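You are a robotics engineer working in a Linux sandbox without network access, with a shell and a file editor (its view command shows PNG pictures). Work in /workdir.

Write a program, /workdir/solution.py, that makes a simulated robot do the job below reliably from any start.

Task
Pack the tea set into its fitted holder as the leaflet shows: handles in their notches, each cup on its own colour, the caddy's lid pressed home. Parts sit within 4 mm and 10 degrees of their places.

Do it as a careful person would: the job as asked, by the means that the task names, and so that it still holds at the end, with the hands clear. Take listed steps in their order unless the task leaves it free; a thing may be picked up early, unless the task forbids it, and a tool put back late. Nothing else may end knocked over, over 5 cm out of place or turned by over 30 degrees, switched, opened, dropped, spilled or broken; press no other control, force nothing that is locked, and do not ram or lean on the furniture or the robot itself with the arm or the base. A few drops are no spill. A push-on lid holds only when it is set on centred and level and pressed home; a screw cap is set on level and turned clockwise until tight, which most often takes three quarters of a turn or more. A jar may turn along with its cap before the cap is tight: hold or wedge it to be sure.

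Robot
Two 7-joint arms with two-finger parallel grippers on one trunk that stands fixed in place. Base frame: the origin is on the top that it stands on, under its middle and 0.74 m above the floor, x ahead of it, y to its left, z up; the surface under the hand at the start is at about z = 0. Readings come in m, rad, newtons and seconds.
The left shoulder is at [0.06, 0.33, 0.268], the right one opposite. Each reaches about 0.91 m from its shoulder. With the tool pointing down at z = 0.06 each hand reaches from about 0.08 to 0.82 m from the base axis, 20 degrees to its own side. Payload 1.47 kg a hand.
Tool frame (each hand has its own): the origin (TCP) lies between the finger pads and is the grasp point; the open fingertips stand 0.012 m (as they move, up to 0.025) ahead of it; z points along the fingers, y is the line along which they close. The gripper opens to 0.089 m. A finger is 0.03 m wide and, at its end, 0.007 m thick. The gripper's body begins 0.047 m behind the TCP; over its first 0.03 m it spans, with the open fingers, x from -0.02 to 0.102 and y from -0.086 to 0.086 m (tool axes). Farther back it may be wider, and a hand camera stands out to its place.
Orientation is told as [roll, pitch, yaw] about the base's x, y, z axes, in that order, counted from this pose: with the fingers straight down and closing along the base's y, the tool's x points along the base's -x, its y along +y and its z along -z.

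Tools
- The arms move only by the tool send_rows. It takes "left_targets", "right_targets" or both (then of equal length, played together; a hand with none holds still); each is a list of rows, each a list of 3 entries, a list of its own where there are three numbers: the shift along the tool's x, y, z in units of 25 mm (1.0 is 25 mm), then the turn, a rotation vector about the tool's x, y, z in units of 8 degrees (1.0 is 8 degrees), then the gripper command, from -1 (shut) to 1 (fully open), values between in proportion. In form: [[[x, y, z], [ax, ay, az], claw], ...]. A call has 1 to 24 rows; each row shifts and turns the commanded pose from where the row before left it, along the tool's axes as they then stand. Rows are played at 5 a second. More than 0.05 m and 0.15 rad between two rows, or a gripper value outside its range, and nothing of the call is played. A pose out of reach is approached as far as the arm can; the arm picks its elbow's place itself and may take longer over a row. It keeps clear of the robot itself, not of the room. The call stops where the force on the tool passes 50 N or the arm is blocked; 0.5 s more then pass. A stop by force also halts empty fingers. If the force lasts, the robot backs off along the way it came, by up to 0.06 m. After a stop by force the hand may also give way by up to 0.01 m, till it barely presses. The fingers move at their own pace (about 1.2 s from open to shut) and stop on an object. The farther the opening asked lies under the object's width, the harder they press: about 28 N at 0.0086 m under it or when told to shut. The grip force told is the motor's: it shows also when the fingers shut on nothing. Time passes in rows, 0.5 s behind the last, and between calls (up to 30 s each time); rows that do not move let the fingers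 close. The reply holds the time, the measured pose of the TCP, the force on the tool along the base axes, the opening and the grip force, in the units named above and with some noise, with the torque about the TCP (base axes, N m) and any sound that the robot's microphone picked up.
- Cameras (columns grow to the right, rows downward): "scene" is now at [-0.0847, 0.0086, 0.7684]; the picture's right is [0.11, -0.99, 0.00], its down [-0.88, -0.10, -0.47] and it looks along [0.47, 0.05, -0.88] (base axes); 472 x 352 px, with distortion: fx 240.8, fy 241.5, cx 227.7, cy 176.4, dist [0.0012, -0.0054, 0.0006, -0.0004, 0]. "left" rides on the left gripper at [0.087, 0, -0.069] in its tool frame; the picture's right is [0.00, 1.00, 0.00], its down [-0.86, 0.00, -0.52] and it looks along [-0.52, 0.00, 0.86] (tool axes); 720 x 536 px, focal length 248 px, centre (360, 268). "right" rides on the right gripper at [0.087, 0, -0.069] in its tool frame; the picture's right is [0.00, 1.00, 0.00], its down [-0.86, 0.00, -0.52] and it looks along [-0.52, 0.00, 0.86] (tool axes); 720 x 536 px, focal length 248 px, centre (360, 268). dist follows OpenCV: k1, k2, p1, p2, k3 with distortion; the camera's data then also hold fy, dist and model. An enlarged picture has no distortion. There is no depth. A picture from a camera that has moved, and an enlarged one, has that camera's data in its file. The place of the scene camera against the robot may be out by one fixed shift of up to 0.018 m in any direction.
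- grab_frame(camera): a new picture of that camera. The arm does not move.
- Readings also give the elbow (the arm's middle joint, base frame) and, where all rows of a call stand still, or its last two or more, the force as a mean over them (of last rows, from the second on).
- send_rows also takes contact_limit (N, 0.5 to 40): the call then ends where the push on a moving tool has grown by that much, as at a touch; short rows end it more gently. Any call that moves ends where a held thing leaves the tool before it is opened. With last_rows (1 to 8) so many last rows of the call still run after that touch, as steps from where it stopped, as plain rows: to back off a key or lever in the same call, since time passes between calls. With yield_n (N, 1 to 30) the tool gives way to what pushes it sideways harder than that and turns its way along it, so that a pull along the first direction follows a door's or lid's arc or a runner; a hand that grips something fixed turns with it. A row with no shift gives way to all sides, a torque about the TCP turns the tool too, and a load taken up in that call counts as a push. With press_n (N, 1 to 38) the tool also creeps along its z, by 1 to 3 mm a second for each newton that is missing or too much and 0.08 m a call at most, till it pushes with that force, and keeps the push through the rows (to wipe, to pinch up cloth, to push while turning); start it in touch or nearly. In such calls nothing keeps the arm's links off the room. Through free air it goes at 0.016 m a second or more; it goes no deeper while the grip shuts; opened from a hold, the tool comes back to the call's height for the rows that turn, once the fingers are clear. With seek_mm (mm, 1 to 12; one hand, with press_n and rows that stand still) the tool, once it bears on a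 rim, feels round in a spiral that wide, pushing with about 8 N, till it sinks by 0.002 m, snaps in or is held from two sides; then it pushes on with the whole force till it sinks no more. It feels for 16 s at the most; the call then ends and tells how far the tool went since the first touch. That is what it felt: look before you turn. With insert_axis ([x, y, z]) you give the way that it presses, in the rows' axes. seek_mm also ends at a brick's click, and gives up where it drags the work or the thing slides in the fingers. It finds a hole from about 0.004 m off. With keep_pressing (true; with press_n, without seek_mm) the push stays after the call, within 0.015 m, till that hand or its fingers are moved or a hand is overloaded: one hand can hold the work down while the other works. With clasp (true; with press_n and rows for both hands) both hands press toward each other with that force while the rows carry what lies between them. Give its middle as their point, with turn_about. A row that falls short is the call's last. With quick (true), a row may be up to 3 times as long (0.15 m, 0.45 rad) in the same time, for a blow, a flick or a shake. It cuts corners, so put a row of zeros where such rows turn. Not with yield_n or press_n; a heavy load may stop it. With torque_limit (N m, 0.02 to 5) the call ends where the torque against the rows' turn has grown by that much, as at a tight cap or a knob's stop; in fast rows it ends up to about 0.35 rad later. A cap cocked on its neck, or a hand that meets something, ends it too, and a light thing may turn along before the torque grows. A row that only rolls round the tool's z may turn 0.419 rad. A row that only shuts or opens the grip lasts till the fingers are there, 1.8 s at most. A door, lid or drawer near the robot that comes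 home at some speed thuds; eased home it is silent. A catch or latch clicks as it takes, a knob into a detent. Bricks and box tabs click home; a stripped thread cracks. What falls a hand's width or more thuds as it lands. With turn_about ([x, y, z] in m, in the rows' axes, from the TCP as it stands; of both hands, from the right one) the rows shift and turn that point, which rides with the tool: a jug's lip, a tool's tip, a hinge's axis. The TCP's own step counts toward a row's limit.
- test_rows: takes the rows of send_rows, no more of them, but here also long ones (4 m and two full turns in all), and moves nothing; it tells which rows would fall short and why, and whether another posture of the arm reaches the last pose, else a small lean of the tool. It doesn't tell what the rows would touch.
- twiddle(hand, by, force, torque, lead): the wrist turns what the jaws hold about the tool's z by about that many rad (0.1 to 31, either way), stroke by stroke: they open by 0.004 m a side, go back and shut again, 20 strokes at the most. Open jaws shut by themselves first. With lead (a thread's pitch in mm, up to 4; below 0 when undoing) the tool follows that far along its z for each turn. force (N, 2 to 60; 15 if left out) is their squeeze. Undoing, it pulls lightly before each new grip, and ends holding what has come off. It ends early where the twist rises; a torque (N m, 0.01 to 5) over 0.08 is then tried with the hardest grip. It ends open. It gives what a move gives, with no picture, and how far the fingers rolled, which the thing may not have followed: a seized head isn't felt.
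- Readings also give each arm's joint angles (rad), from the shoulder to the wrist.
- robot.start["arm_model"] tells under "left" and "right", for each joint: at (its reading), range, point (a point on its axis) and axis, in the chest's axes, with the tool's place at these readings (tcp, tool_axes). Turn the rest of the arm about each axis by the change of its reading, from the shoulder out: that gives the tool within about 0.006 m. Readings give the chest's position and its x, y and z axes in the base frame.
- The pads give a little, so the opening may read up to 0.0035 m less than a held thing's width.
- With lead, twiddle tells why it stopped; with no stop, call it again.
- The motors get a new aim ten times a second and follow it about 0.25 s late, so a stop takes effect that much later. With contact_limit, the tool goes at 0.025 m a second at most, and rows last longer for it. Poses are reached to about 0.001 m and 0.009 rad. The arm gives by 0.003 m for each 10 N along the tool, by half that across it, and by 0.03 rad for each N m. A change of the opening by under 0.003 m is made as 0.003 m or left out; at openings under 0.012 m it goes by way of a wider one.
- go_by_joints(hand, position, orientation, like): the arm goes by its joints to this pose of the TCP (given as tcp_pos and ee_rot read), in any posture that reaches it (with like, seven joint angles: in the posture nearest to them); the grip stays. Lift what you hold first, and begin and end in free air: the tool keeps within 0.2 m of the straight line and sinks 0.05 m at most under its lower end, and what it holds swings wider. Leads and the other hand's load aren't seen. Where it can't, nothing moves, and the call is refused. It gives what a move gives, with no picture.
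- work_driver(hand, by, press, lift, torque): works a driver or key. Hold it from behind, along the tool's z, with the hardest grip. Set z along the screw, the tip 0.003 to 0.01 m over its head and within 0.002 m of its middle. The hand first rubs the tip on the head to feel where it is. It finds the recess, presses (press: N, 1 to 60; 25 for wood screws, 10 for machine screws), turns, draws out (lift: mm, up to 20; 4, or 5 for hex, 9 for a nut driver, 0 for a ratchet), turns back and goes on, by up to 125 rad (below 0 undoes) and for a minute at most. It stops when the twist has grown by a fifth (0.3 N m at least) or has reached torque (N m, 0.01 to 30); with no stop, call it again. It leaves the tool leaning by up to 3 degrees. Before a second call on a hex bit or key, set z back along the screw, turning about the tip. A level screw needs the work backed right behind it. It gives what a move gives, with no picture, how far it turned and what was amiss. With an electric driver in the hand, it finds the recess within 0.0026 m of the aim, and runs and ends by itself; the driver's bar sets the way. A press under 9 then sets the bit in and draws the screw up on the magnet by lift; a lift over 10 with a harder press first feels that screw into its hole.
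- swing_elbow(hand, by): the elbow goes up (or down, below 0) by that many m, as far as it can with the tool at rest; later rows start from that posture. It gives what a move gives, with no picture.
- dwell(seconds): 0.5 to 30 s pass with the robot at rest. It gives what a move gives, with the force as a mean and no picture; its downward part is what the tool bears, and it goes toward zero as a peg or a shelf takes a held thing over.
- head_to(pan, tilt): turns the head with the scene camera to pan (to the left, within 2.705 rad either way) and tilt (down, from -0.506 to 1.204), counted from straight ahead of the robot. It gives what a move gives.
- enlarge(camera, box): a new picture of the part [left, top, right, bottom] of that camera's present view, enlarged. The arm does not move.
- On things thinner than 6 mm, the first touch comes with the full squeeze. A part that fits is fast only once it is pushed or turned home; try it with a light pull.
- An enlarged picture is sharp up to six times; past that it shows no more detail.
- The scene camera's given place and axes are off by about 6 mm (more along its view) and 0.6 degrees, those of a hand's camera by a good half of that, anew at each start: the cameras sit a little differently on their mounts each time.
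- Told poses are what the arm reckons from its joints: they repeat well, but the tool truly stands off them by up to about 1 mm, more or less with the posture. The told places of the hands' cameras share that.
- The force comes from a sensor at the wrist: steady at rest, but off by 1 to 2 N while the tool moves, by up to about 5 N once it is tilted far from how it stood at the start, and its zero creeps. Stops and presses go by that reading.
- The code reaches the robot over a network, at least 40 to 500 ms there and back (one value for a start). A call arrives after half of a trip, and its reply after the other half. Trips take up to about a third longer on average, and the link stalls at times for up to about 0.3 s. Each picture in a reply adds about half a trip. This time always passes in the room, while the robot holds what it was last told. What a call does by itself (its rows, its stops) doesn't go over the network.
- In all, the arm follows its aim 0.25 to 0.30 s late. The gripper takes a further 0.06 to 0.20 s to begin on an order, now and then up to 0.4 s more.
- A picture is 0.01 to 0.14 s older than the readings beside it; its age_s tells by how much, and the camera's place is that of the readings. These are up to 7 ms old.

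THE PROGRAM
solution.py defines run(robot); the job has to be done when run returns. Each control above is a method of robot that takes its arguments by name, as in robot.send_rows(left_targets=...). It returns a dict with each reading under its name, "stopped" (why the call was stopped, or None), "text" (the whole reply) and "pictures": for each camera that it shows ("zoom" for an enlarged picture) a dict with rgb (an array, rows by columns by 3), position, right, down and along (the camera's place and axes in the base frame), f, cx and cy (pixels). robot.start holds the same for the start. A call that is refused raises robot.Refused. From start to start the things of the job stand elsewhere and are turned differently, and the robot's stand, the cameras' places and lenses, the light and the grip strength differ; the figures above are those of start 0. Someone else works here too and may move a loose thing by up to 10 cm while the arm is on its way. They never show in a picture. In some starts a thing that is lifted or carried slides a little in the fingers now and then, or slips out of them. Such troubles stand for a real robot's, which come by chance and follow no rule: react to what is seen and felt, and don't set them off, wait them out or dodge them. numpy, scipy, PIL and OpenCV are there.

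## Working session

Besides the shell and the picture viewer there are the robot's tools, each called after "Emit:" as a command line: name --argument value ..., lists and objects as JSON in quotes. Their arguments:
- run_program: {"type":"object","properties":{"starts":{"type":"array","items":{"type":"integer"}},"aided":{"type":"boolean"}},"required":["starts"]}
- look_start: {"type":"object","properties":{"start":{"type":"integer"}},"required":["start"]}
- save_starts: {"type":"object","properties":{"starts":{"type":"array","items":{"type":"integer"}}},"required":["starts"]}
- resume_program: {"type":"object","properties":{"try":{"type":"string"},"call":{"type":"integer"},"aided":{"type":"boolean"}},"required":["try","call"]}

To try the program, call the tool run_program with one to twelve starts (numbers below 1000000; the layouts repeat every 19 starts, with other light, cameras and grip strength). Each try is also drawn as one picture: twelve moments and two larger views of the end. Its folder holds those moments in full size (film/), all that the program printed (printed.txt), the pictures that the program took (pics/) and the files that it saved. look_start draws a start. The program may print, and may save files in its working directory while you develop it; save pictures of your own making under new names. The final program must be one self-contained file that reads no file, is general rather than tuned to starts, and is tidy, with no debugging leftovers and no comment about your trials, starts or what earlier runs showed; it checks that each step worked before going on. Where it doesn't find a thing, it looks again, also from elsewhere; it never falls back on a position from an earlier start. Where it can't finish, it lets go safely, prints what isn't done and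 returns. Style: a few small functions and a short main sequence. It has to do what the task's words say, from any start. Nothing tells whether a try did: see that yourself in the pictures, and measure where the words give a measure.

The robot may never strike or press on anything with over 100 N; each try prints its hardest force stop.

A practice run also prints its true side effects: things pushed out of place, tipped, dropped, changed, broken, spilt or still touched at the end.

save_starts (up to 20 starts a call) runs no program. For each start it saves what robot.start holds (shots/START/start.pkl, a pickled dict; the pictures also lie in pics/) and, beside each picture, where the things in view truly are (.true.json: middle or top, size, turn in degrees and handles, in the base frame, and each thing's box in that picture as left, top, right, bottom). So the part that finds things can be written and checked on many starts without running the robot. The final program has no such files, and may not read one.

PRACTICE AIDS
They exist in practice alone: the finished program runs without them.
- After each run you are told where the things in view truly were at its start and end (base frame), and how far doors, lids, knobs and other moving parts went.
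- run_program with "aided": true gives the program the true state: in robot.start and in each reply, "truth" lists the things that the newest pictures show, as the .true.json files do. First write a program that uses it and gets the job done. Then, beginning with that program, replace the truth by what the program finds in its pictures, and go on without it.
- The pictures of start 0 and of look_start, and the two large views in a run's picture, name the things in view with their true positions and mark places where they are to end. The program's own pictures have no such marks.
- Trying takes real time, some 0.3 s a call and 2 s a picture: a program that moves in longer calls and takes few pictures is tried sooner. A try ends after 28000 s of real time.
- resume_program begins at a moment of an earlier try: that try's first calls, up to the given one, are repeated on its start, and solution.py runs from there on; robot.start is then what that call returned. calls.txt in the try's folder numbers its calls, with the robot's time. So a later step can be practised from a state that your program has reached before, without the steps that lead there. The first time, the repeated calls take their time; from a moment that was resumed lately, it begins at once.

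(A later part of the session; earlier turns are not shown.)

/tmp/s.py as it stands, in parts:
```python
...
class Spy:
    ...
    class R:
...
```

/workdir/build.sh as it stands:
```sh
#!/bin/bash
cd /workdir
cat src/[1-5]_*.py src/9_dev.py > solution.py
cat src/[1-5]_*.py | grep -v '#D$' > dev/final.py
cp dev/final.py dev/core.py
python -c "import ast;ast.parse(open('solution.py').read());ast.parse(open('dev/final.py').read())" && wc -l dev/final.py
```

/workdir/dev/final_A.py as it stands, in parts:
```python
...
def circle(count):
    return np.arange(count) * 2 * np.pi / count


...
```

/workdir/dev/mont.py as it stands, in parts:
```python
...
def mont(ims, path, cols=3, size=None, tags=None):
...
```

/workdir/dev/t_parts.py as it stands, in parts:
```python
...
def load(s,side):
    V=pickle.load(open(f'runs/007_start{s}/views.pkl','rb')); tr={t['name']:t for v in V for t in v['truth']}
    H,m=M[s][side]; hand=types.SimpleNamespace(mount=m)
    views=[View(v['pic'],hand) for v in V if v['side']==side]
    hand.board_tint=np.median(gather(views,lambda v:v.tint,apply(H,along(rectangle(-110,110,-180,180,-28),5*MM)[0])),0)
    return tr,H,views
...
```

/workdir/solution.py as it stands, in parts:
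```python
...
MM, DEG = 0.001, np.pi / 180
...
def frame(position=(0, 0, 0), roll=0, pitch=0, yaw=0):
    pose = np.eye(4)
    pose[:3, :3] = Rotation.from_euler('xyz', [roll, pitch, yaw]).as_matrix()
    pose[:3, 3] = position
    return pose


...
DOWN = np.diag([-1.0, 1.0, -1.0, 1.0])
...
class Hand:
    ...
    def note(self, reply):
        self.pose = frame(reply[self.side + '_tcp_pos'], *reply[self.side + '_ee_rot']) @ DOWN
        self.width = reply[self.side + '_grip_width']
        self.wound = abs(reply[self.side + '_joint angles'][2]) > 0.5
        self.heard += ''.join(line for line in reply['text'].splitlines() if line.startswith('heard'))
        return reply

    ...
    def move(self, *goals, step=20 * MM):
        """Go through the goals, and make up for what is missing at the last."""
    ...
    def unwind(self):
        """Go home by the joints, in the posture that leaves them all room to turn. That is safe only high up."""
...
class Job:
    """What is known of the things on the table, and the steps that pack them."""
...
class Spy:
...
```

```bash
cd /workdir && cp dev/final_A.py solution.py; grep -h "press_n" runs/035*/log.txt | cut -c1-200; ./L 035_start1022 "plan teapot lid" 150 260 | grep -v "   pic"
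```

```text
   rows right 12 {'press_n': 22} [370.3 -121.8 103.5 | -0.1 0.3 -119.6] off [1.4 0.2 1.0 | -0.1 0.0 0.0] w 0.0 [-7.3 -3.4 21.5] None 517.1 
   rows right 12 {'press_n': 30} [370.8 -121.9 102.7 | 0.0 -0.2 -119.6] off [0.9 0.2 1.7 | 0.0 0.0 0.0] w 0.0 [-10.8  -6.   29.8] None 526.4 heard: snap
   rows right 12 {'press_n': 22} [369.8 -120.6 102.8 | 0.1 0.1 -120.1] off [1.1 0.2 1.9 | -0.1 -0.1 -0.1] w 0.0 [-4.1 -4.9 22.8] None 488.1 heard: snap
   rows right 12 {'press_n': 22} [369.4 -121.5 103.0 | 0.0 -0.3 -120.5] off [1.3 1.1 1.5 | -0.1 -0.1 0.0] w 0.0 [-7.5 -2.2 21.1] None 891.8 heard: snap stops so far: 1
   rows right 12 {'press_n': 22} [369.3 -21.4 102.9 | 0.3 -0.1 -119.4] off [0.9 -0.0 1.8 | -0.2 0.0 -0.1] w 0.0 [-7.  -5.2 22.1] None 449.8 heard: snap
   rows right 12 {'press_n': 22} [369.2 -70.6 102.9 | 0.3 -0.4 -120.1] off [0.5 0.3 1.7 | -0.2 -0.2 -0.0] w 0.0 [-6.1 -5.9 21.5] None 541.7 heard: snap
234:plan teapot lid left (0, 180, 0) (0, 135, 0) 0.62 0.65 tries 1
235-   rows left 15 [522.7 344.9 103.7 | -0.3 -23.6 -179.8] off [-0.2 0.1 1.1 | -0.2 -0.3 -0.2] w 28.9 [ 0.5 -0.8 -0.8] 465.6 
237-close teapot lid [506.9 345.6 5.8 | -0.1 24.3 -0.0] moved [0.4 0.1 0.3 | -0.5 0.9 -0.0] 0.48
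238-   rows left 2 [524.3 345.9 89.9 | 0.2 -24.1 180.0] off [-0.3 -0.1 -0.3 | -0.0 0.2 -0.0] w 28.9 [ 0.4 -0.7 -0.3] 467.7 
239-   rows left 12 c5 [524.8 345.5 44.7 | 0.2 -24.5 -180.0] off [0.3 0.2 -0.3 | -0.1 -0.2 -0.0] w 28.9 [ 0.4 -0.7 -0.4] 470.9 
240-   rows left 2 [524.7 345.5 44.6 | 0.2 -24.5 -180.0] off [-0.0 -0.0 0.1 | -0.0 0.0 -0.0] w 15.5 [ 0.5 -0.7 -0.5] 472.8 
241-   rows left 3 [524.8 345.4 59.8 | 0.2 -24.5 -180.0] off [0.0 0.1 -0.2 | 0.0 0.0 -0.0] w 15.5 [ 0.3 -0.5 -0.5] 474.3 
243-held teapot lid [-0.2 -0.2 43.0 | -0.2 -0.3 -179.9] slid [-0.1 -0.1 -0.3 | 0.1 -0.1 -0.0] 0.47
244-   rows left 29 [517.3 303.5 123.8 | 0.0 -21.7 174.3] off [-38.7 -233.6 20.4 | -2.2 -18.1 -31.4] w 0.0 [ 0.3 -0.6 -0.9] stopped in row 5 (left hand): the held thing left the tool; the commanded pose is now the measured one 477.8 stopped in row 5 (left hand
245-   rows left 2 [517.4 303.5 123.8 | 0.0 -21.7 174.3] off [0.1 -0.0 -0.0 | 0.0 0.0 0.0] w 0.0 [ 0.3 -0.6 -0.6] 479.1 
246-   rows left 6 [517.3 303.6 174.0 | 0.0 -21.7 174.3] off [-0.2 -0.1 -0.1 | 0.0 0.0 0.0] w 0.0 [ 0.1 -0.5 -0.7] 481.1 
247-SETBACK teapot lid stopped in row 5 (left hand): the held thing left the tool; the commanded pose is now the measured one
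248-   rows left 3 [516.8 303.9 199.0 | -0.3 -0.1 174.3] off [-0.5 -0.2 1.0 | 0.3 -0.1 -0.0] w 0.0 [ 0.1 -0.3 -0.3] 482.6 
249-   rows left 15 [319.7 480.8 329.0 | 0.2 0.1 -179.8] off [-0.3 -0.8 1.0 | -0.2 0.1 -0.2] w 88.4 [ 0.3 -0.2 -0.2] 487.7 
250-   rows left 1 [319.8 480.7 330.2 | 0.2 0.1 -179.8] off [0.1 0.1 -0.2 | -0.2 0.1 0.0] w 88.4 [ 0.2 -0.3 -0.3] 488.8 
251-   unwound left [320.0 479.6 330.1 | 0.1 0.1 -179.8] False
252-   rows left 14 [500.9 305.0 219.0 | 0.2 0.0 96.6] off [0.2 0.6 1.0 | -0.2 0.0 0.2] w 88.4 [ 0.4 -0.8 -0.2] 493.6 
254-   rows left 14 [501.6 306.0 219.9 | -0.2 -0.1 176.7] off [0.1 -0.7 0.1 | 0.2 -0.1 0.1] w 88.4 [ 0.2 -0.5  0. ] 497.9 
256-   rows left 14 [501.4 304.7 220.6 | -0.1 0.0 -103.0] off [-0.6 0.1 -0.6 | 0.1 0.0 -0.2] w 88.4 [ 0.4 -0.5 -0.3] 502.1 
258-   seen [545.5 318.9 9.2 | -4.1 -43.1 4.3] 0.36
259-   seen [533.5 318.2 23.1 | 1.7 -46.3 -0.4] 0.44
260-   seen [545.5 318.7 11.2 | 0.8 -44.9 0.0] 0.37
261-   seen [513.9 326.4 22.5 | 0.3 -87.3 -0.6] 0.18
262-   seen [514.4 235.1 22.4 | 1.3 -86.3 -0.2] 0.18
263-   seen [514.0 252.0 22.6 | 2.0 -87.3 -1.4] 0.17
264-   seen [514.5 340.8 22.4 | 1.2 -86.1 -0.4] 0.18
265-   seen [513.7 305.4 22.6 | 0.6 -87.4 -1.0] 0.18
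266-   seen [500.0 307.8 84.0 | 7.1 31.1 -5.0] -0.00
267-   seen [370.0 65.6 67.8 | -0.0 0.0 -0.0] 0.12
268-found teapot lid [533.5 318.2 23.1 | 1.7 -46.3 -0.4] 0.44
269-plan teapot lid left (105, 180, 0) (105, 180, 0) 4.37 4.53 tries 1
270-   rows left 16 [529.4 312.2 145.8 | -1.1 -25.0 -168.5] off [-41.8 3.4 -37.0 | -5.0 3.1 -9.1] w 69.6 [ 0.3 -0.7 -0.7] stopped in row 14 (left hand): the arm was blocked (hand on something outside); the commanded pose is now the measured one 521.0 the left 
271-   rows left 6 [529.5 311.7 196.3 | -1.1 -24.9 -168.5] off [-0.2 0.5 -0.5 | -0.0 0.1 -0.0] w 69.6 [ 0.3 -0.8 -0.5] 523.1 stops so far: 1
272-SETBACK teapot lid stopped in row 14 (left hand): the arm was blocked (hand on something outside); the commanded pose is now the measured one
273-   rows left 4 [529.5 312.4 199.8 | -0.1 0.0 -168.7] off [0.1 -0.7 0.2 | 0.1 0.0 0.2] w 69.6 [ 0.  -0.4 -0.5] 524.8 stops so far: 1
274-   rows left 15 [319.5 479.3 329.4 | 0.2 -0.1 -179.8] off [-0.5 0.7 0.6 | -0.2 -0.1 -0.2] w 88.4 [ 0.5 -0.5 -0.2] 529.1 stops so far: 1
275-   rows left 1 [319.7 479.3 329.4 | 0.2 -0.1 -179.8] off [0.2 0.0 0.6 | -0.2 -0.1 -0.0] w 88.4 [ 0.5 -0.5 -0.3] 530.2 stops so far: 1
276-   unwound left [320.5 479.5 329.6 | 0.2 -0.1 -179.7] False
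277-   rows left 1 [320.5 479.5 329.7 | 0.1 -0.1 -179.8] off [0.0 -0.0 -0.1 | -0.1 -0.1 0.1] w 88.4 [ 0.4 -0.4 -0.1] 532.5 stops so far: 1
278-   rows left 4 [319.5 480.5 330.7 | -0.3 0.4 179.8] off [-0.5 -0.5 -0.7 | 0.3 0.4 0.2] w 88.4 [ 0.4 -0.2 -0.4] 534.3 stops so far: 1
279-   rows left 1 [319.3 480.4 330.5 | 0.2 -0.1 179.8] off [-0.2 0.1 0.2 | -0.2 -0.1 0.0] w 88.4 [ 0.5 -0.4 -0.2] 535.3 stops so far: 1
280-   unwound left [320.6 479.5 330.4 | 0.1 -0.1 179.7] False
281-   rows right 8 [369.4 -380.1 239.7 | 0.1 0.1 -180.0] off [-0.6 0.1 0.3 | -0.1 0.1 -0.0] w 88.8 [0.2 1.  0.1] 538.9 stops so far: 1
283-   rows right 15 [270.5 -329.9 240.3 | 0.0 0.1 -90.1] off [0.1 0.5 -0.3 | 0.0 0.1 0.1] w 88.8 [0.6 1.1 0.1] 543.4 stops so far: 1
285-   rows right 26 [420.2 -379.7 239.7 | 0.2 0.0 90.0] off [-0.3 -0.2 0.3 | -0.2 0.0 -0.0] w 88.8 [ 0.6  1.2 -0.3] 549.9 stops so far: 1
286-   rows right 26 [420.1 -380.1 239.9 | 0.2 0.0 90.1] off [0.1 -0.1 0.1 | -0.2 0.0 -0.1] w 88.8 [0.5 1.1 0.2] 551.1 stops so far: 1
288-   rows right 14 [269.8 -160.1 239.6 | 0.1 0.1 90.1] off [0.1 0.2 0.4 | -0.1 0.1 -0.1] w 88.8 [0.4 0.9 0.1] 555.4 stops so far: 1
290-   rows right 37 [290.6 -67.9 240.2 | 0.0 0.2 -87.2] off [-0.0 0.8 -0.3 | 0.0 0.2 -0.1] w 88.8 [ 0.   1.1 -0.2] 561.7 stops so far: 1
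291-   rows right 37 [290.7 -19.5 240.1 | 0.1 0.2 0.1] off [-0.7 0.5 -0.1 | -0.1 0.2 -0.1] w 88.8 [0.3 1.1 0. ] 565.2 stops so far: 1
293-   rows right 26 [379.7 -20.5 240.2 | -0.1 0.0 179.7] off [-0.3 0.5 -0.2 | 0.1 0.0 0.3] w 88.8 [-0.1  1.4  0.1] 571.5 stops so far: 1
294-   rows right 26 [379.4 -20.5 240.4 | -0.1 0.1 179.9] off [-0.6 0.5 -0.4 | 0.1 0.1 0.1] w 88.8 [-0.1  1.4  0. ] 572.8 stops so far: 1
296-refit [320.3 -20.1 34.1 | -0.0 -0.0 0.0] 0.63
297-   rows right 1 [379.4 -20.5 240.3 | -0.1 0.0 179.9] off [0.1 0.2 0.2 | 0.1 0.0 0.0] w 88.8 [-0.2  1.4  0.2] 604.4 stops so far: 1
298-   rows right 23 [319.1 -479.3 330.8 | -0.1 0.0 179.9] off [-0.9 -0.7 -0.8 | 0.1 0.0 0.1] w 88.8 [0.4 1.1 0. ] 610.0 stops so far: 1
299-   rows right 1 [319.2 -479.2 330.8 | 0.4 0.0 179.9] off [0.1 -0.1 0.0 | -0.4 0.0 -0.0] w 88.8 [0.3 1.  0. ] 611.0 stops so far: 1
300-   unwound right [320.2 -480.2 330.0 | -0.1 0.0 179.9] False
301-   rows left 8 [370.1 380.6 239.0 | 0.1 0.0 -179.8] off [0.1 -0.6 1.0 | -0.1 0.0 -0.2] w 88.4 [ 0.5 -0.5  0. ] 615.1 stops so far: 1
303-   rows left 15 [270.5 329.8 240.1 | -0.1 -0.2 90.3] off [0.2 -0.5 -0.1 | 0.1 -0.2 -0.3] w 88.4 [ 0.2 -0.8 -0.2] 619.5 stops so far: 1
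305-   rows left 26 [420.6 379.5 240.2 | -0.2 0.2 -90.1] off [-0.5 0.6 -0.2 | 0.2 0.2 0.1] w 88.4 [-0.1 -0.2 -0.2] 625.8 stops so far: 1
306-   rows left 26 [420.3 379.2 240.2 | -0.2 0.2 -90.3] off [-0.8 0.3 -0.2 | 0.2 0.2 0.3] w 88.4 [ 0.  -0.1 -0.2] 627.0 stops so far: 1
308-   rows left 14 [270.5 160.4 241.0 | -0.1 -0.1 -89.8] off [0.4 0.5 -1.0 | 0.1 -0.1 -0.2] w 88.4 [ 0.1 -0.6 -0.2] 631.3 stops so far: 1
310-   rows left 37 [289.5 66.9 241.0 | 0.0 0.0 86.9] off [1.3 0.2 -0.8 | -0.0 -0.0 0.6] w 88.4 [ 0.  -0.4 -0.1] 637.6 stops so far: 1
311-   rows left 37 [289.4 19.0 241.1 | -0.1 -0.1 -0.2] off [0.6 -1.0 -1.1 | 0.1 -0.1 0.2] w 88.4 [ 0.2 -0.7 -0.2] 641.1 stops so far: 1
313-   rows left 26 [380.0 19.7 239.4 | -0.1 -0.1 179.9] off [0.0 0.3 0.6 | 0.1 -0.1 0.1] w 88.4 [-0.1 -0.5  0.2] 647.4 stops so far: 1
314-   rows left 26 [380.0 19.7 239.3 | -0.1 0.0 179.7] off [0.0 0.3 0.7 | 0.1 0.0 0.3] w 88.4 [ 0.1 -0.5  0.1] 648.7 stops so far: 1
316-refit [320.5 -19.7 34.3 | -0.0 -0.0 -0.0] 0.63
317-found teapot lid [533.6 318.0 23.3 | 1.2 -46.6 -0.0] 0.43
318-found caddy [471.4 -190.8 6.3 | 0.1 -0.1 0.0] 0.74
319-found caddy lid [454.6 -377.0 6.2 | -0.2 0.8 -0.0] 0.75
320-found white cup [340.7 -345.0 6.2 | -0.0 -0.1 -0.0] 0.82
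321-found green cup [222.8 -250.5 6.1 | -0.3 -1.7 0.0] 0.66
322-found blue cup [233.4 -370.7 6.4 | -0.9 -1.3 0.0] 0.68
323-found yellow cup [320.9 -216.7 6.4 | 0.7 -0.3 0.0] 0.73
324-found tongs [480.4 -21.9 6.6 | -0.8 0.1 75.6] 0.61
325-leaflet [529.3 14.3 0.0 | 0.0 -0.0 0.1] 0.6102975627221621
326-   rows left 15 [532.7 317.8 219.2 | -0.2 0.4 98.7] off [0.1 0.9 0.8 | 0.2 0.4 -0.2] w 88.4 [ 0.2 -0.4  0. ] 683.0 stops so far: 1
328-   rows left 14 [533.0 319.0 220.2 | 0.0 -0.1 178.4] off [-0.6 -1.0 -0.2 | 0.0 -0.1 0.1] w 88.4 [ 0.2 -0.5 -0.2] 687.2 stops so far: 1
330-   rows left 13 [533.9 317.4 220.5 | -0.3 0.0 -101.3] off [-0.6 0.4 -0.5 | 0.3 0.0 -0.1] w 88.4 [ 0.5 -0.6  0.1] 691.3 stops so far: 1
332-   seen [394.6 60.4 78.7 | -17.6 -26.7 2.2] 0.22
333-   seen [533.8 318.3 23.2 | 0.8 -45.5 0.0] 0.44
334-   seen [545.4 318.5 11.2 | 0.5 -45.1 0.0] 0.35
335-   seen [375.8 39.9 78.1 | 2.7 -53.8 -0.0] 0.20
336-   seen [384.7 78.7 99.0 | -16.0 1.0 0.3] 0.20
337-   seen [499.4 210.0 24.1 | 0.0 -81.1 0.1] 0.19
338-   seen [383.4 54.0 86.2 | -3.8 -57.7 0.5] 0.20
339-   seen [500.3 175.9 30.1 | -0.2 -81.3 0.1] 0.18
340-   seen [499.4 189.1 24.1 | 0.2 -81.0 -0.0] 0.18
341-   seen [533.8 318.3 23.2 | 0.8 -45.5 -0.0] 0.53
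342-   seen [371.4 64.7 68.2 | -0.0 0.0 0.0] 0.16
343-found teapot lid [533.8 318.3 23.2 | 0.8 -45.5 -0.0] 0.53
344-plan teapot lid left (120, 180, 0) (120, 180, 0) 4.40 4.41 tries 1
345-   rows left 15 [544.0 317.8 94.9 | -0.6 -14.4 -179.0] off [-0.2 -0.1 0.1 | -0.1 0.0 -0.3] w 69.6 [ 0.2 -0.6 -0.4] 709.6 stops so far: 1
347-close teapot lid [534.1 318.5 23.2 | 0.2 -45.9 -0.0] moved [-0.2 0.2 0.3 | 0.6 -0.4 -0.0] 0.38
348-   rows left 2 [544.7 318.8 79.7 | -0.1 -14.2 -179.8] off [0.3 -0.4 0.2 | -0.1 -0.1 -0.0] w 69.6 [ 0.4 -0.6 -0.1] 711.7 stops so far: 1
349-   rows left 12 c5 [544.5 318.4 35.4 | -0.1 -14.3 -179.8] off [-0.1 0.1 -0.4 | -0.1 -0.3 -0.0] w 69.6 [ 0.4 -0.5  0. ] 715.0 stops so far: 1
350-   rows left 2 [544.5 318.4 35.7 | -0.1 -14.3 -179.8] off [-0.1 -0.0 -0.3 | 0.0 0.0 -0.0] w 45.5 [ 0.3 -0.4  0.3] 717.1 stops so far: 1
351-   rows left 3 [544.3 318.4 50.6 | -0.1 -14.2 -179.8] off [-0.2 -0.0 0.1 | -0.0 0.1 -0.0] w 45.5 [ 0.5 -0.5 -0.4] 718.6 stops so far: 1
353-held teapot lid [-7.1 -0.2 15.2 | -0.9 -61.0 -179.9] slid [0.5 0.0 0.1 | -0.8 -0.7 0.0] 0.40
354-   rows left 2 [544.2 318.4 50.5 | -0.1 -14.3 -179.8] off [0.2 0.1 -0.0 | -0.0 -0.2 -0.1] w 45.5 [ 0.5 -0.6 -0.4] 721.2 stops so far: 1
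355-stand up [271.9 445.1 57.8 | 0.0 60.0 146.6] part [280.0 440.0 44.0 | -0.7 59.0 -33.3]
356-   rows left 22 [273.1 446.7 57.0 | 0.0 60.0 146.3] off [-0.6 -2.0 0.5 | -0.3 -0.0 0.1] w 45.1 [1.4 0.7 1.1] 728.9 stops so far: 1
357-   rows left 8 c5 [273.4 446.2 30.6 | -0.1 60.0 146.3] off [4.4 0.2 -2.0 | 0.1 -0.0 -0.0] w 45.1 [1.4 0.4 1.4] stopped in row 8 (left hand): the force on the tool changed by as much as was asked; the commanded pose now lies on the row's line, as far along 
358-   rows left 2 [273.3 446.0 30.7 | 0.0 60.0 146.3] off [0.1 0.2 -0.0 | -0.1 0.0 0.0] w 54.0 [1.3 0.3 1.6] 733.3 stops so far: 1
359-   rows left 6 [272.0 445.9 80.3 | 0.0 60.0 146.4] off [-0.9 0.8 -0.7 | 0.1 0.0 -0.1] w 54.0 [1.5 0.1 1.3] 735.3 stops so far: 1
360-SETBACK teapot lid the teapot lid had to be set down elsewhere first
361-   rows left 8 [271.9 446.1 200.6 | -0.4 0.1 146.7] off [-0.2 -0.1 -0.6 | 0.4 0.1 -0.3] w 54.0 [ 0.5 -0.6 -0.2] 737.8 stops so far: 1
362-   rows left 8 [320.2 479.6 330.1 | 0.2 0.1 179.7] off [0.2 0.4 -0.1 | -0.2 0.1 0.3] w 88.8 [ 0.3 -0.6  0. ] 740.9 stops so far: 1
363-   rows left 1 [320.2 479.6 330.1 | 0.2 0.1 179.6] off [0.0 0.0 0.0 | -0.2 0.1 0.1] w 88.8 [ 0.4 -0.6  0. ] 742.0 stops so far: 1
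364-   unwound left [320.0 479.7 330.2 | 0.1 0.2 -179.8] False
365-   rows left 10 [281.9 441.5 220.1 | 0.4 -0.2 126.4] off [-0.1 -0.6 -0.1 | -0.4 -0.2 0.2] w 88.8 [ 0.4 -0.5  0.2] 746.7 stops so far: 1
367-   rows left 14 [280.8 440.8 220.3 | -0.2 0.0 -153.2] off [-0.7 -0.1 -0.3 | 0.2 0.0 -0.2] w 88.8 [ 0.4 -0.4 -0.1] 750.9 stops so far: 1
369-   rows left 13 [281.5 440.9 220.1 | 0.1 0.1 -73.4] off [-0.2 -0.0 -0.1 | -0.1 0.1 0.0] w 88.8 [ 0.4 -0.5 -0.2] 754.9 stops so far: 1
371-   seen [270.2 446.8 0.1 | 0.2 0.2 -0.0] 0.47
372-   seen [270.2 446.8 0.1 | 0.2 0.2 -0.0] 0.47
373-   seen [278.8 443.4 19.2 | 1.8 71.7 -33.2] 0.06
374-   seen [368.5 61.6 68.2 | 0.0 0.0 0.0] 0.00
375-found teapot lid [270.2 446.8 0.1 | 0.2 0.2 -0.0] 0.47
376-plan teapot lid left (0, 195, 0) (0, 135, 0) 0.62 0.65 tries 1
377-   rows left 15 [271.2 445.9 102.8 | 0.0 -0.2 -164.8] off [0.6 0.6 -0.2 | -0.3 -0.0 -0.2] w 28.9 [ 0.6 -0.5 -0.2] 776.2 stops so far: 1
379-close teapot lid [270.3 447.1 0.1 | -0.2 0.4 -0.0] moved [0.1 0.3 -0.0 | -0.4 0.2 -0.0] 0.47
380-   rows left 2 [270.7 447.4 87.1 | 0.1 -0.2 -165.2] off [0.1 -0.0 0.5 | -0.0 0.3 0.2] w 28.9 [ 0.6 -0.6  0.2] 778.3 stops so far: 1
381-   rows left 12 c5 [270.6 447.6 43.0 | 0.0 -0.7 -165.2] off [0.1 -0.3 -0.4 | 0.1 -0.3 0.2] w 28.9 [ 0.4 -0.6  0. ] 781.6 stops so far: 1
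382-   rows left 2 [270.6 447.6 42.9 | -0.1 -0.7 -165.2] off [0.0 -0.0 0.1 | 0.1 0.0 -0.0] w 15.2 [ 0.5 -0.6  0.1] 783.5 stops so far: 1
383-   rows left 3 [270.0 447.5 58.1 | -0.1 -0.7 -165.2] off [-0.6 -0.1 -0.2 | -0.0 0.0 -0.0] w 15.2 [ 0.6 -0.3 -0.3] 785.0 stops so far: 1
```

View /workdir/runs/035_start1022/film.png

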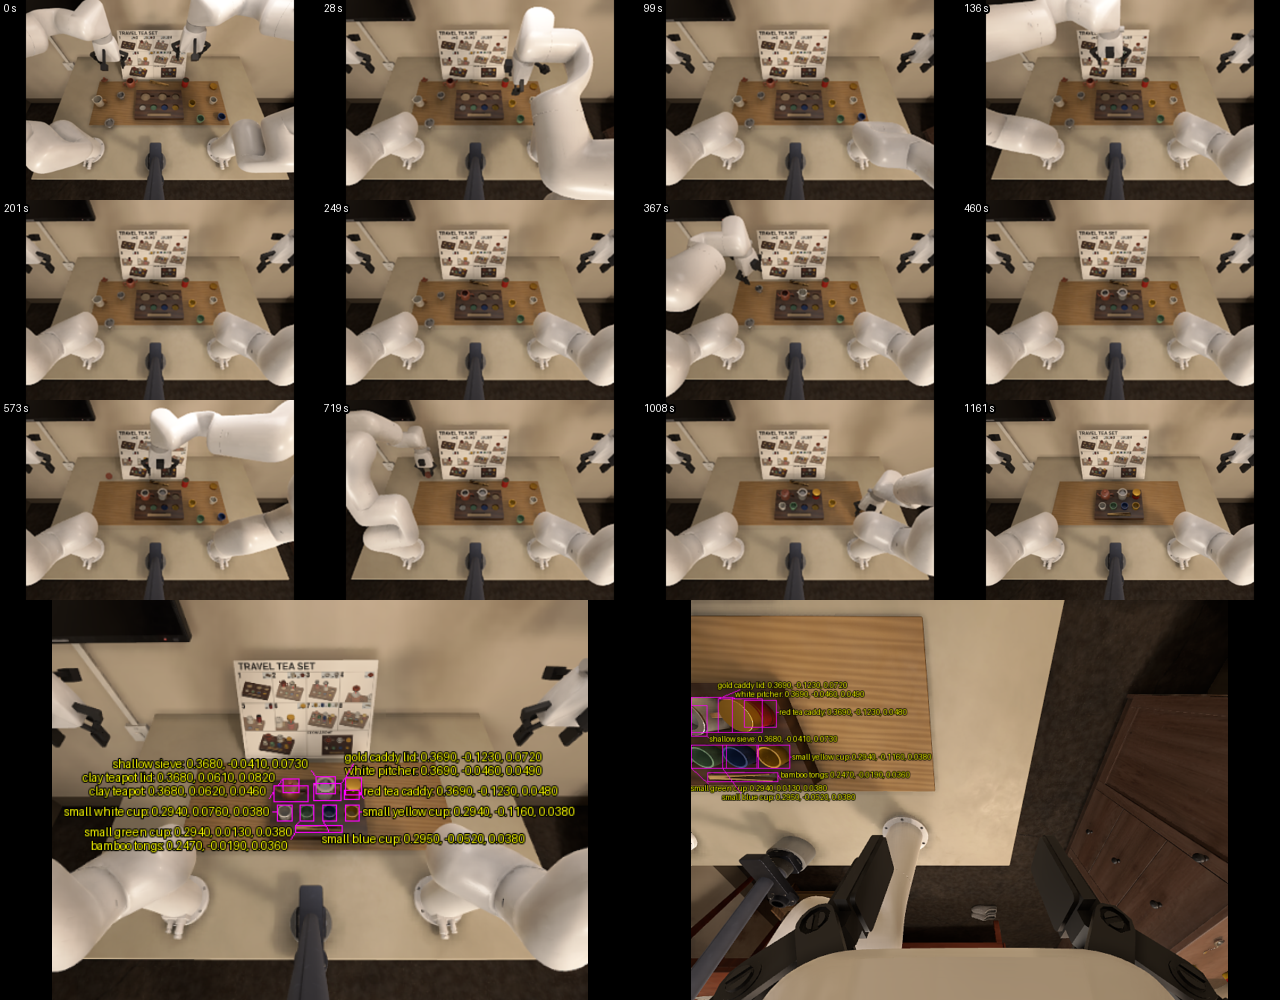

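```bash
cd /workdir && sed -n 270p runs/035_start1022/log.txt; grep -n "52[0-3]\.[0-9] s" runs/035_start1022/calls.txt; grep -l "blocked" runs/*/log.txt runs/*/printed.txt; grep -h "blocked" runs/*/log.txt | cut -c1-330 | head -20; ls runs/035_start1022/film; ls shots
```

```text
   rows left 16 {} [529.4 312.2 145.8 | -1.1 -25.0 -168.5] off [-41.8 3.4 -37.0 | -5.0 3.1 -9.1] w 69.6 [ 0.3 -0.7 -0.7] stopped in row 14 (left hand): the arm was blocked (hand on something outside); the commanded pose is now the measured one 521.0 the left wrist leant on something, up to 30 N stops so far: 1 stopped in row 14 (left hand): the arm was blocked (hand on something outside); the commanded pose is now the measured one
196:196 521.0 s send_rows
197:197 523.1 s send_rows
runs/035_start1022/log.txt
runs/035_start1022/printed.txt
   rows left 16 {} [529.4 312.2 145.8 | -1.1 -25.0 -168.5] off [-41.8 3.4 -37.0 | -5.0 3.1 -9.1] w 69.6 [ 0.3 -0.7 -0.7] stopped in row 14 (left hand): the arm was blocked (hand on something outside); the commanded pose is now the measured one 521.0 the left wrist leant on something, up to 30 N stops so far: 1 stopped in row 14 
SETBACK teapot lid stopped in row 14 (left hand): the arm was blocked (hand on something outside); the commanded pose is now the measured one
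00_0s.png
01_28s.png
02_99s.png
03_136s.png
04_201s.png
05_249s.png
06_367s.png
07_460s.png
08_573s.png
09_719s.png
10_1008s.png
11_1161s.png
0
1
10
11
12
13
14
15
16
17
18
2
3
4
5
6
7
8
9
```

```bash
cd /workdir && python - <<'E'
import sys,pickle; sys.path.insert(0,'dev')
import numpy as np; from mont import mont
ims=[]
for s in range(19):
    st=pickle.load(open(f'shots/{s}/start.pkl','rb')); ims.append(np.asarray(st['pictures']['scene']['rgb']))
mont(ims,'view/scenes.png',4,tags=[str(s) for s in range(19)])
print(st['arm_model']['left'])
E
```

```text
{'at': [0.77301, -0.29915, -0.13125, 2.10836, -0.04032, 1.32942, -2.48256], 'range': [[-3.05433, 3.05433], [-2.02458, 2.05949], [-3.05433, 3.05433], [-0.05236, 3.15905], [-3.05433, 3.05433], [-1.65806, 3.10669], [-3.05433, 3.05433]], 'point': [[0.06, 0.33, 0.0], [0.06, 0.33, 0.0], [-0.0018, 0.3903, 0.28], [0.0386, 0.3605, 0.2954], [0.3185, 0.1485, 0.2889], [0.3185, 0.1485, 0.2889], [0.3788, 0.1021, 0.192]], 'axis': [[0.0, 0.0, -1.0], [0.6983, 0.7158, 0.0], [0.211, -0.2058, -0.9556], [0.6027, 0.797, -0.0386], [-0.7691, 0.5931, 0.2384], [0.6108, 0.7918, 0.0005], [-0.0009, 0.0, 1.0]], 'slides': [False, False, False, False, False, False, False], 'tcp': [0.3789, 0.1021, 0.0422], 'tool_axes': [[-1.0, -0.002, -0.0009], [-0.002, 1.0, 0.0], [0.0009, 0.0, -1.0]]}
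```

View /workdir/view/scenes.png

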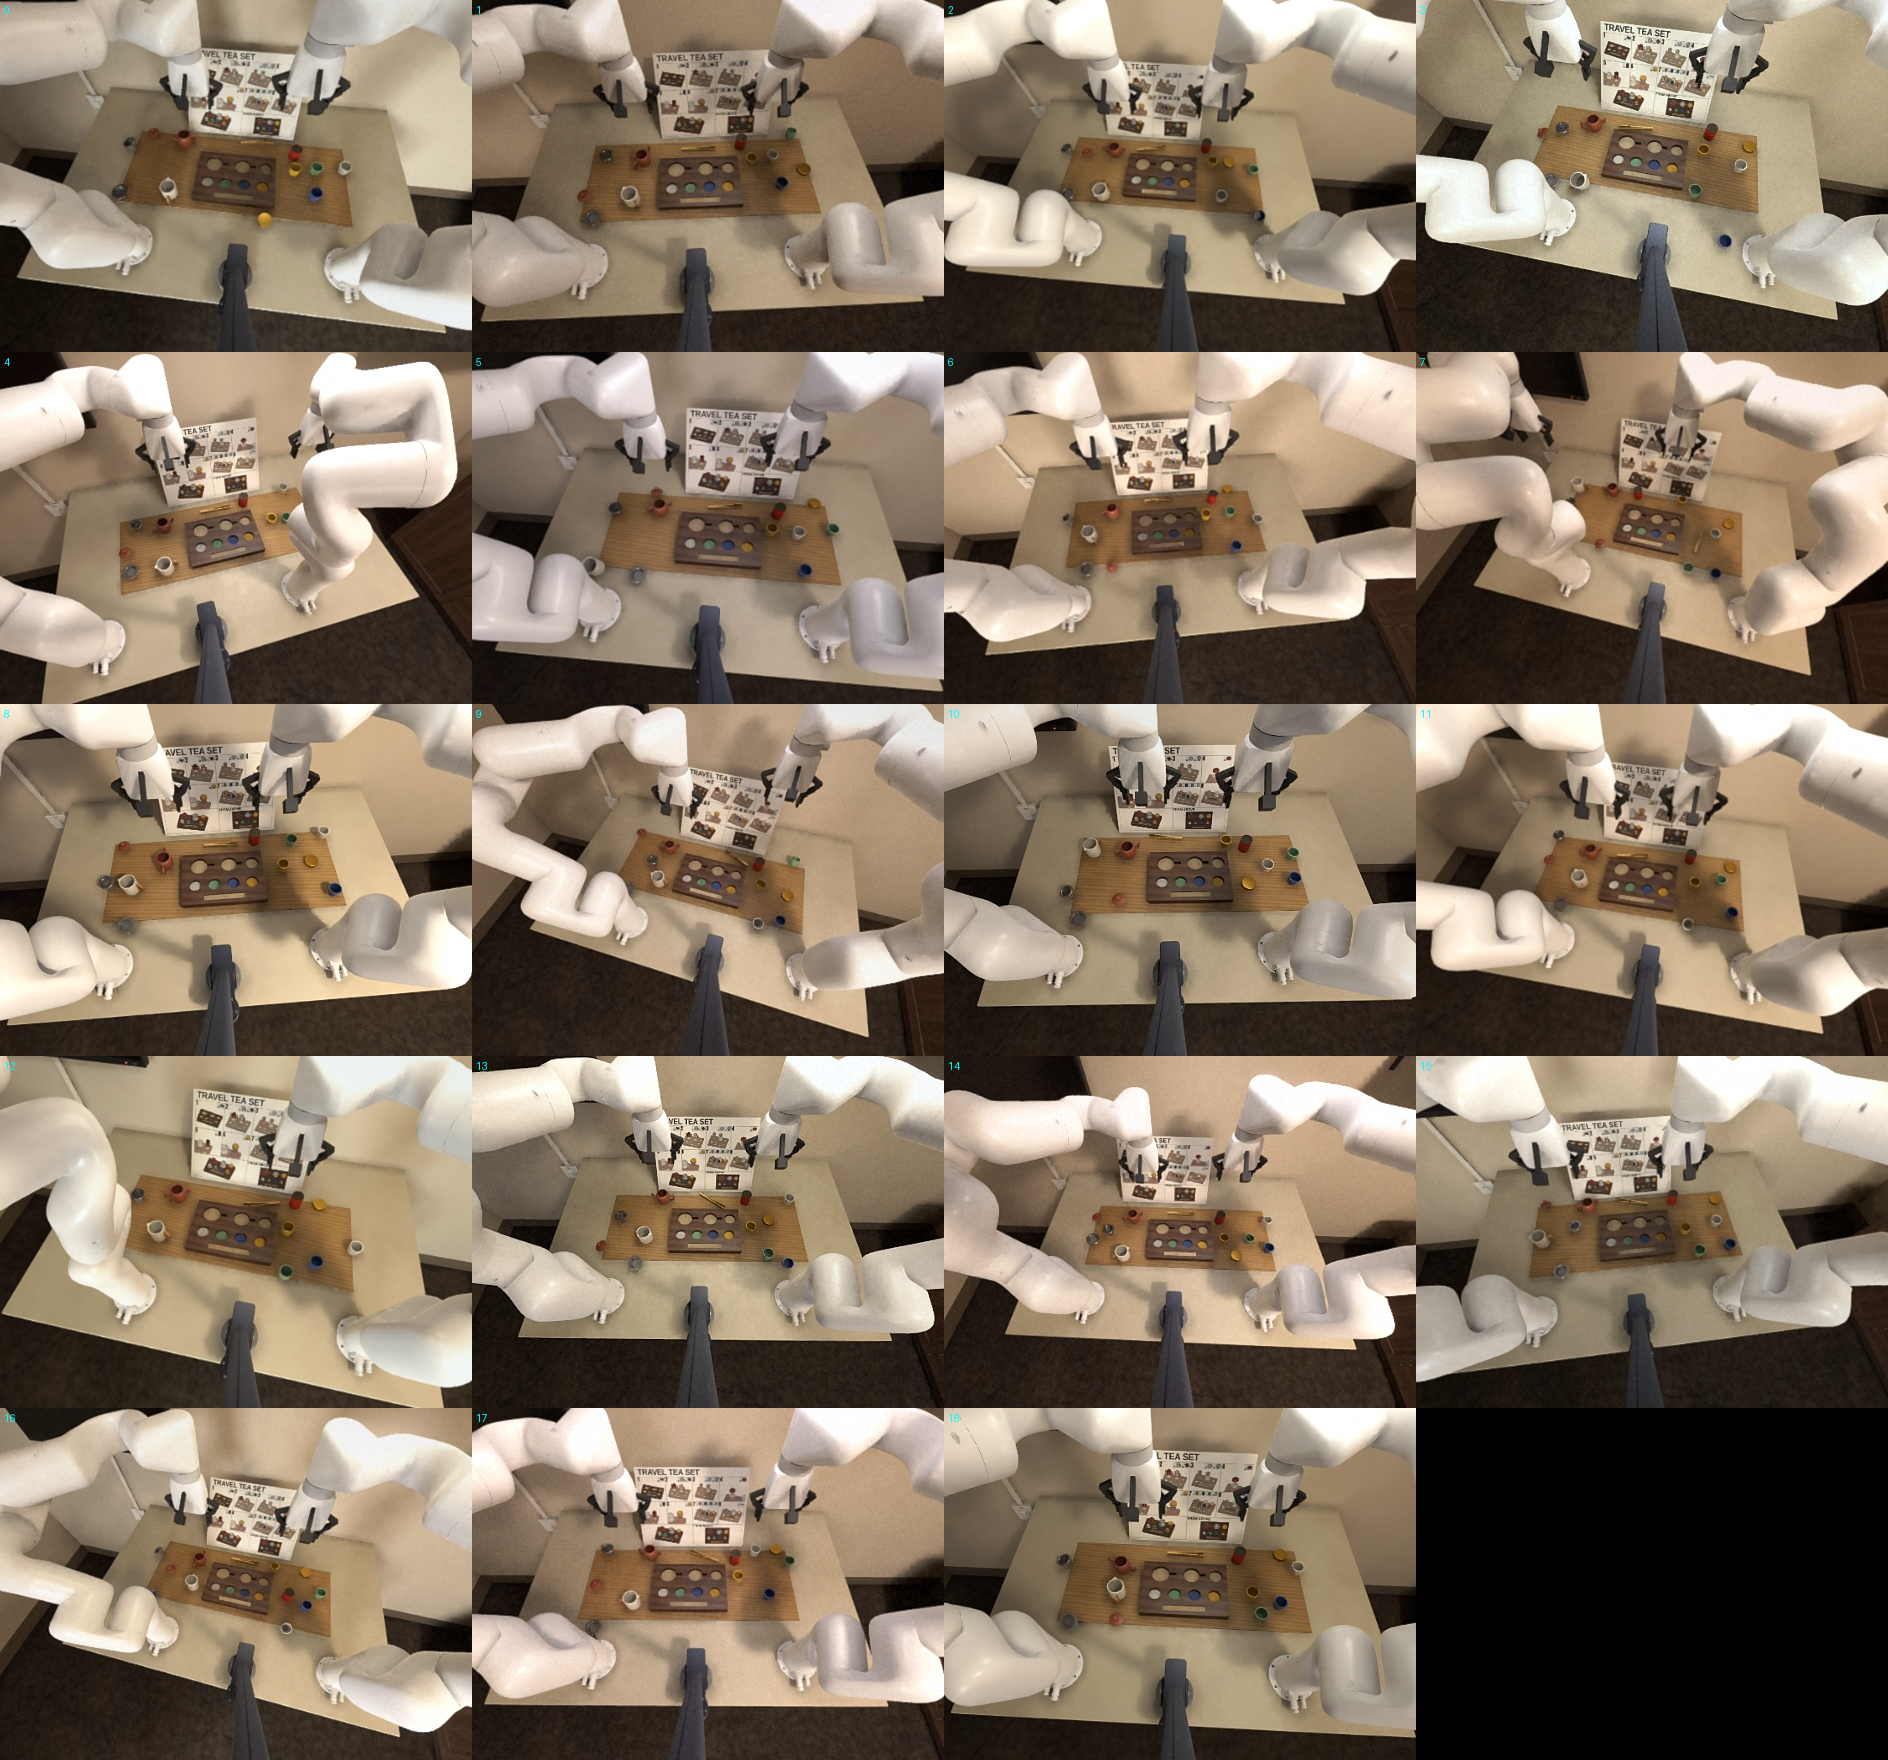

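View /workdir/runs/035_start1022/film/09_719s.png

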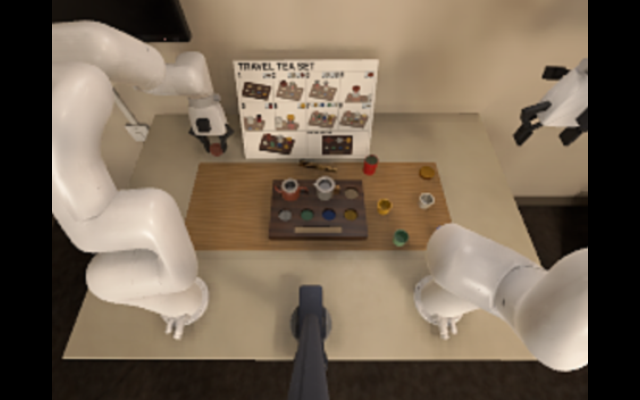

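```bash
cd /workdir && grep -c "leant\|rammed\|struck" runs/*/log.txt | grep -v ":0"; ./build.sh; cat >> solution.py <<'E'

def run(robot):
    import pickle, glob
    st = pickle.load(open(sorted(glob.glob('/workdir/shots/*/start.pkl'))[0], 'rb'))
    robot = Spy(robot); robot.start = st
    job = Job(robot)
    r = robot.dwell(seconds=0.5)
    for h in job.hands: h.note(r)
    for hand in job.hands: hand.unwind()
    hand = job.hands[0]; pics = []
    for y in (0.48, 0.15):
        hand.move(frame((0.42, y, 0.3), pitch=-50 * DEG, yaw=0) @ DOWN @ frame(yaw=20 * DEG))
        pics.append(robot.grab_frame(camera='left')['pictures']['left'])
    hand.unwind()
    robot.head_to(pan=0, tilt=0.55)
    pics.append(robot.grab_frame(camera='scene')['pictures']['scene'])
    pickle.dump(pics, open('room.pkl', 'wb'))
E
```

```text
runs/035_start1022/log.txt:1
1155 dev/final.py
```

Emit:
resume_program --try "035_start1022" --call 4

```text
start 1022: the program ran to its end; ended at 37 s after 14 calls; force stops 0; side effects: none; picture: runs/036_start1022/film.png
truly, at the start (base frame, m): clay teapot middle [0.469, 0.162, 0.032], turned 102.0 degrees; deep infuser middle [0.375, 0.212, 0.024], turned 70.0 degrees; clay teapot lid middle [0.512, 0.345, 0.018], turned 104.0 degrees; white pitcher middle [0.331, 0.333, 0.035], turned -85.0 degrees; shallow sieve middle [0.203, 0.259, 0.015], turned 36.0 degrees; small white cup middle [0.341, -0.345, 0.024], turned 147.0 degrees; small green cup middle [0.222, -0.25, 0.024], turned -161.0 degrees; small blue cup middle [0.233, -0.37, 0.024], turned 134.0 degrees; small yellow cup middle [0.321, -0.217, 0.024], turned 31.0 degrees; red tea caddy middle [0.471, -0.191, 0.034], turned -131.0 degrees; bamboo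 tongs middle [0.48, -0.022, 0.014], turned 76.0 degrees; gold caddy lid middle [0.455, -0.377, 0.014], turned -96.0 degrees; tea set leaflet middle [0.62, 0.015, 0.133], turned -90.0 degrees; fitted tea holder middle [0.32, -0.02, 0.02], turned -90.0 degrees; tea board middle [0.35, -0.02, 0.003], turned -90.0 degrees
truly, at the end (base frame, m): clay teapot middle [0.469, 0.162, 0.032], turned 102.0 degrees; deep infuser middle [0.375, 0.212, 0.024], turned 70.0 degrees; clay teapot lid middle [0.512, 0.345, 0.018], turned 104.0 degrees; white pitcher middle [0.331, 0.333, 0.035], turned -85.0 degrees; small white cup middle [0.341, -0.345, 0.024], turned 147.0 degrees; small green cup middle [0.222, -0.25, 0.024], turned -161.0 degrees; small blue cup middle [0.233, -0.37, 0.024], turned 134.0 degrees; small yellow cup middle [0.321, -0.217, 0.024], turned 31.0 degrees; red tea caddy middle [0.471, -0.191, 0.034], turned -131.0 degrees; bamboo tongs middle [0.48, -0.022, 0.014], turned 76.0 degrees; gold caddy lid middle [0.455, -0.377, 0.014], turned -96.0 degrees; television power key middle [0.684, 0.37, 0.321], slid to -0.0 (shut 0.0, open 0.002)
truly, parts that move: television power key slides from 0 (shut) to 2 (open) mm: -0 at the start, -0 to -0 on the way, -0 at the end
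```

```bash
cd /workdir && cp dev/final_A.py solution.py; python - <<'E'
import sys,pickle; sys.path.insert(0,'dev')
import numpy as np, cv2; from mont import mont
P=pickle.load(open('runs/036_start1022/room.pkl','rb'))
ims=[]
for p in P:
    im=np.asarray(p['rgb']).copy(); R=np.array([p['right'],p['down'],p['along']]); c=R@(np.array([.684,.37,.321])-p['position'])
    u=(p['f']*c[:2]/c[2]+[p['cx'],p['cy']]); cv2.circle(im,tuple(int(v) for v in u),8,(0,255,0),1); ims.append(cv2.resize(im,(720,536)))
mont(ims,'view/room.png',3)
E
```

```text
(no output)
```

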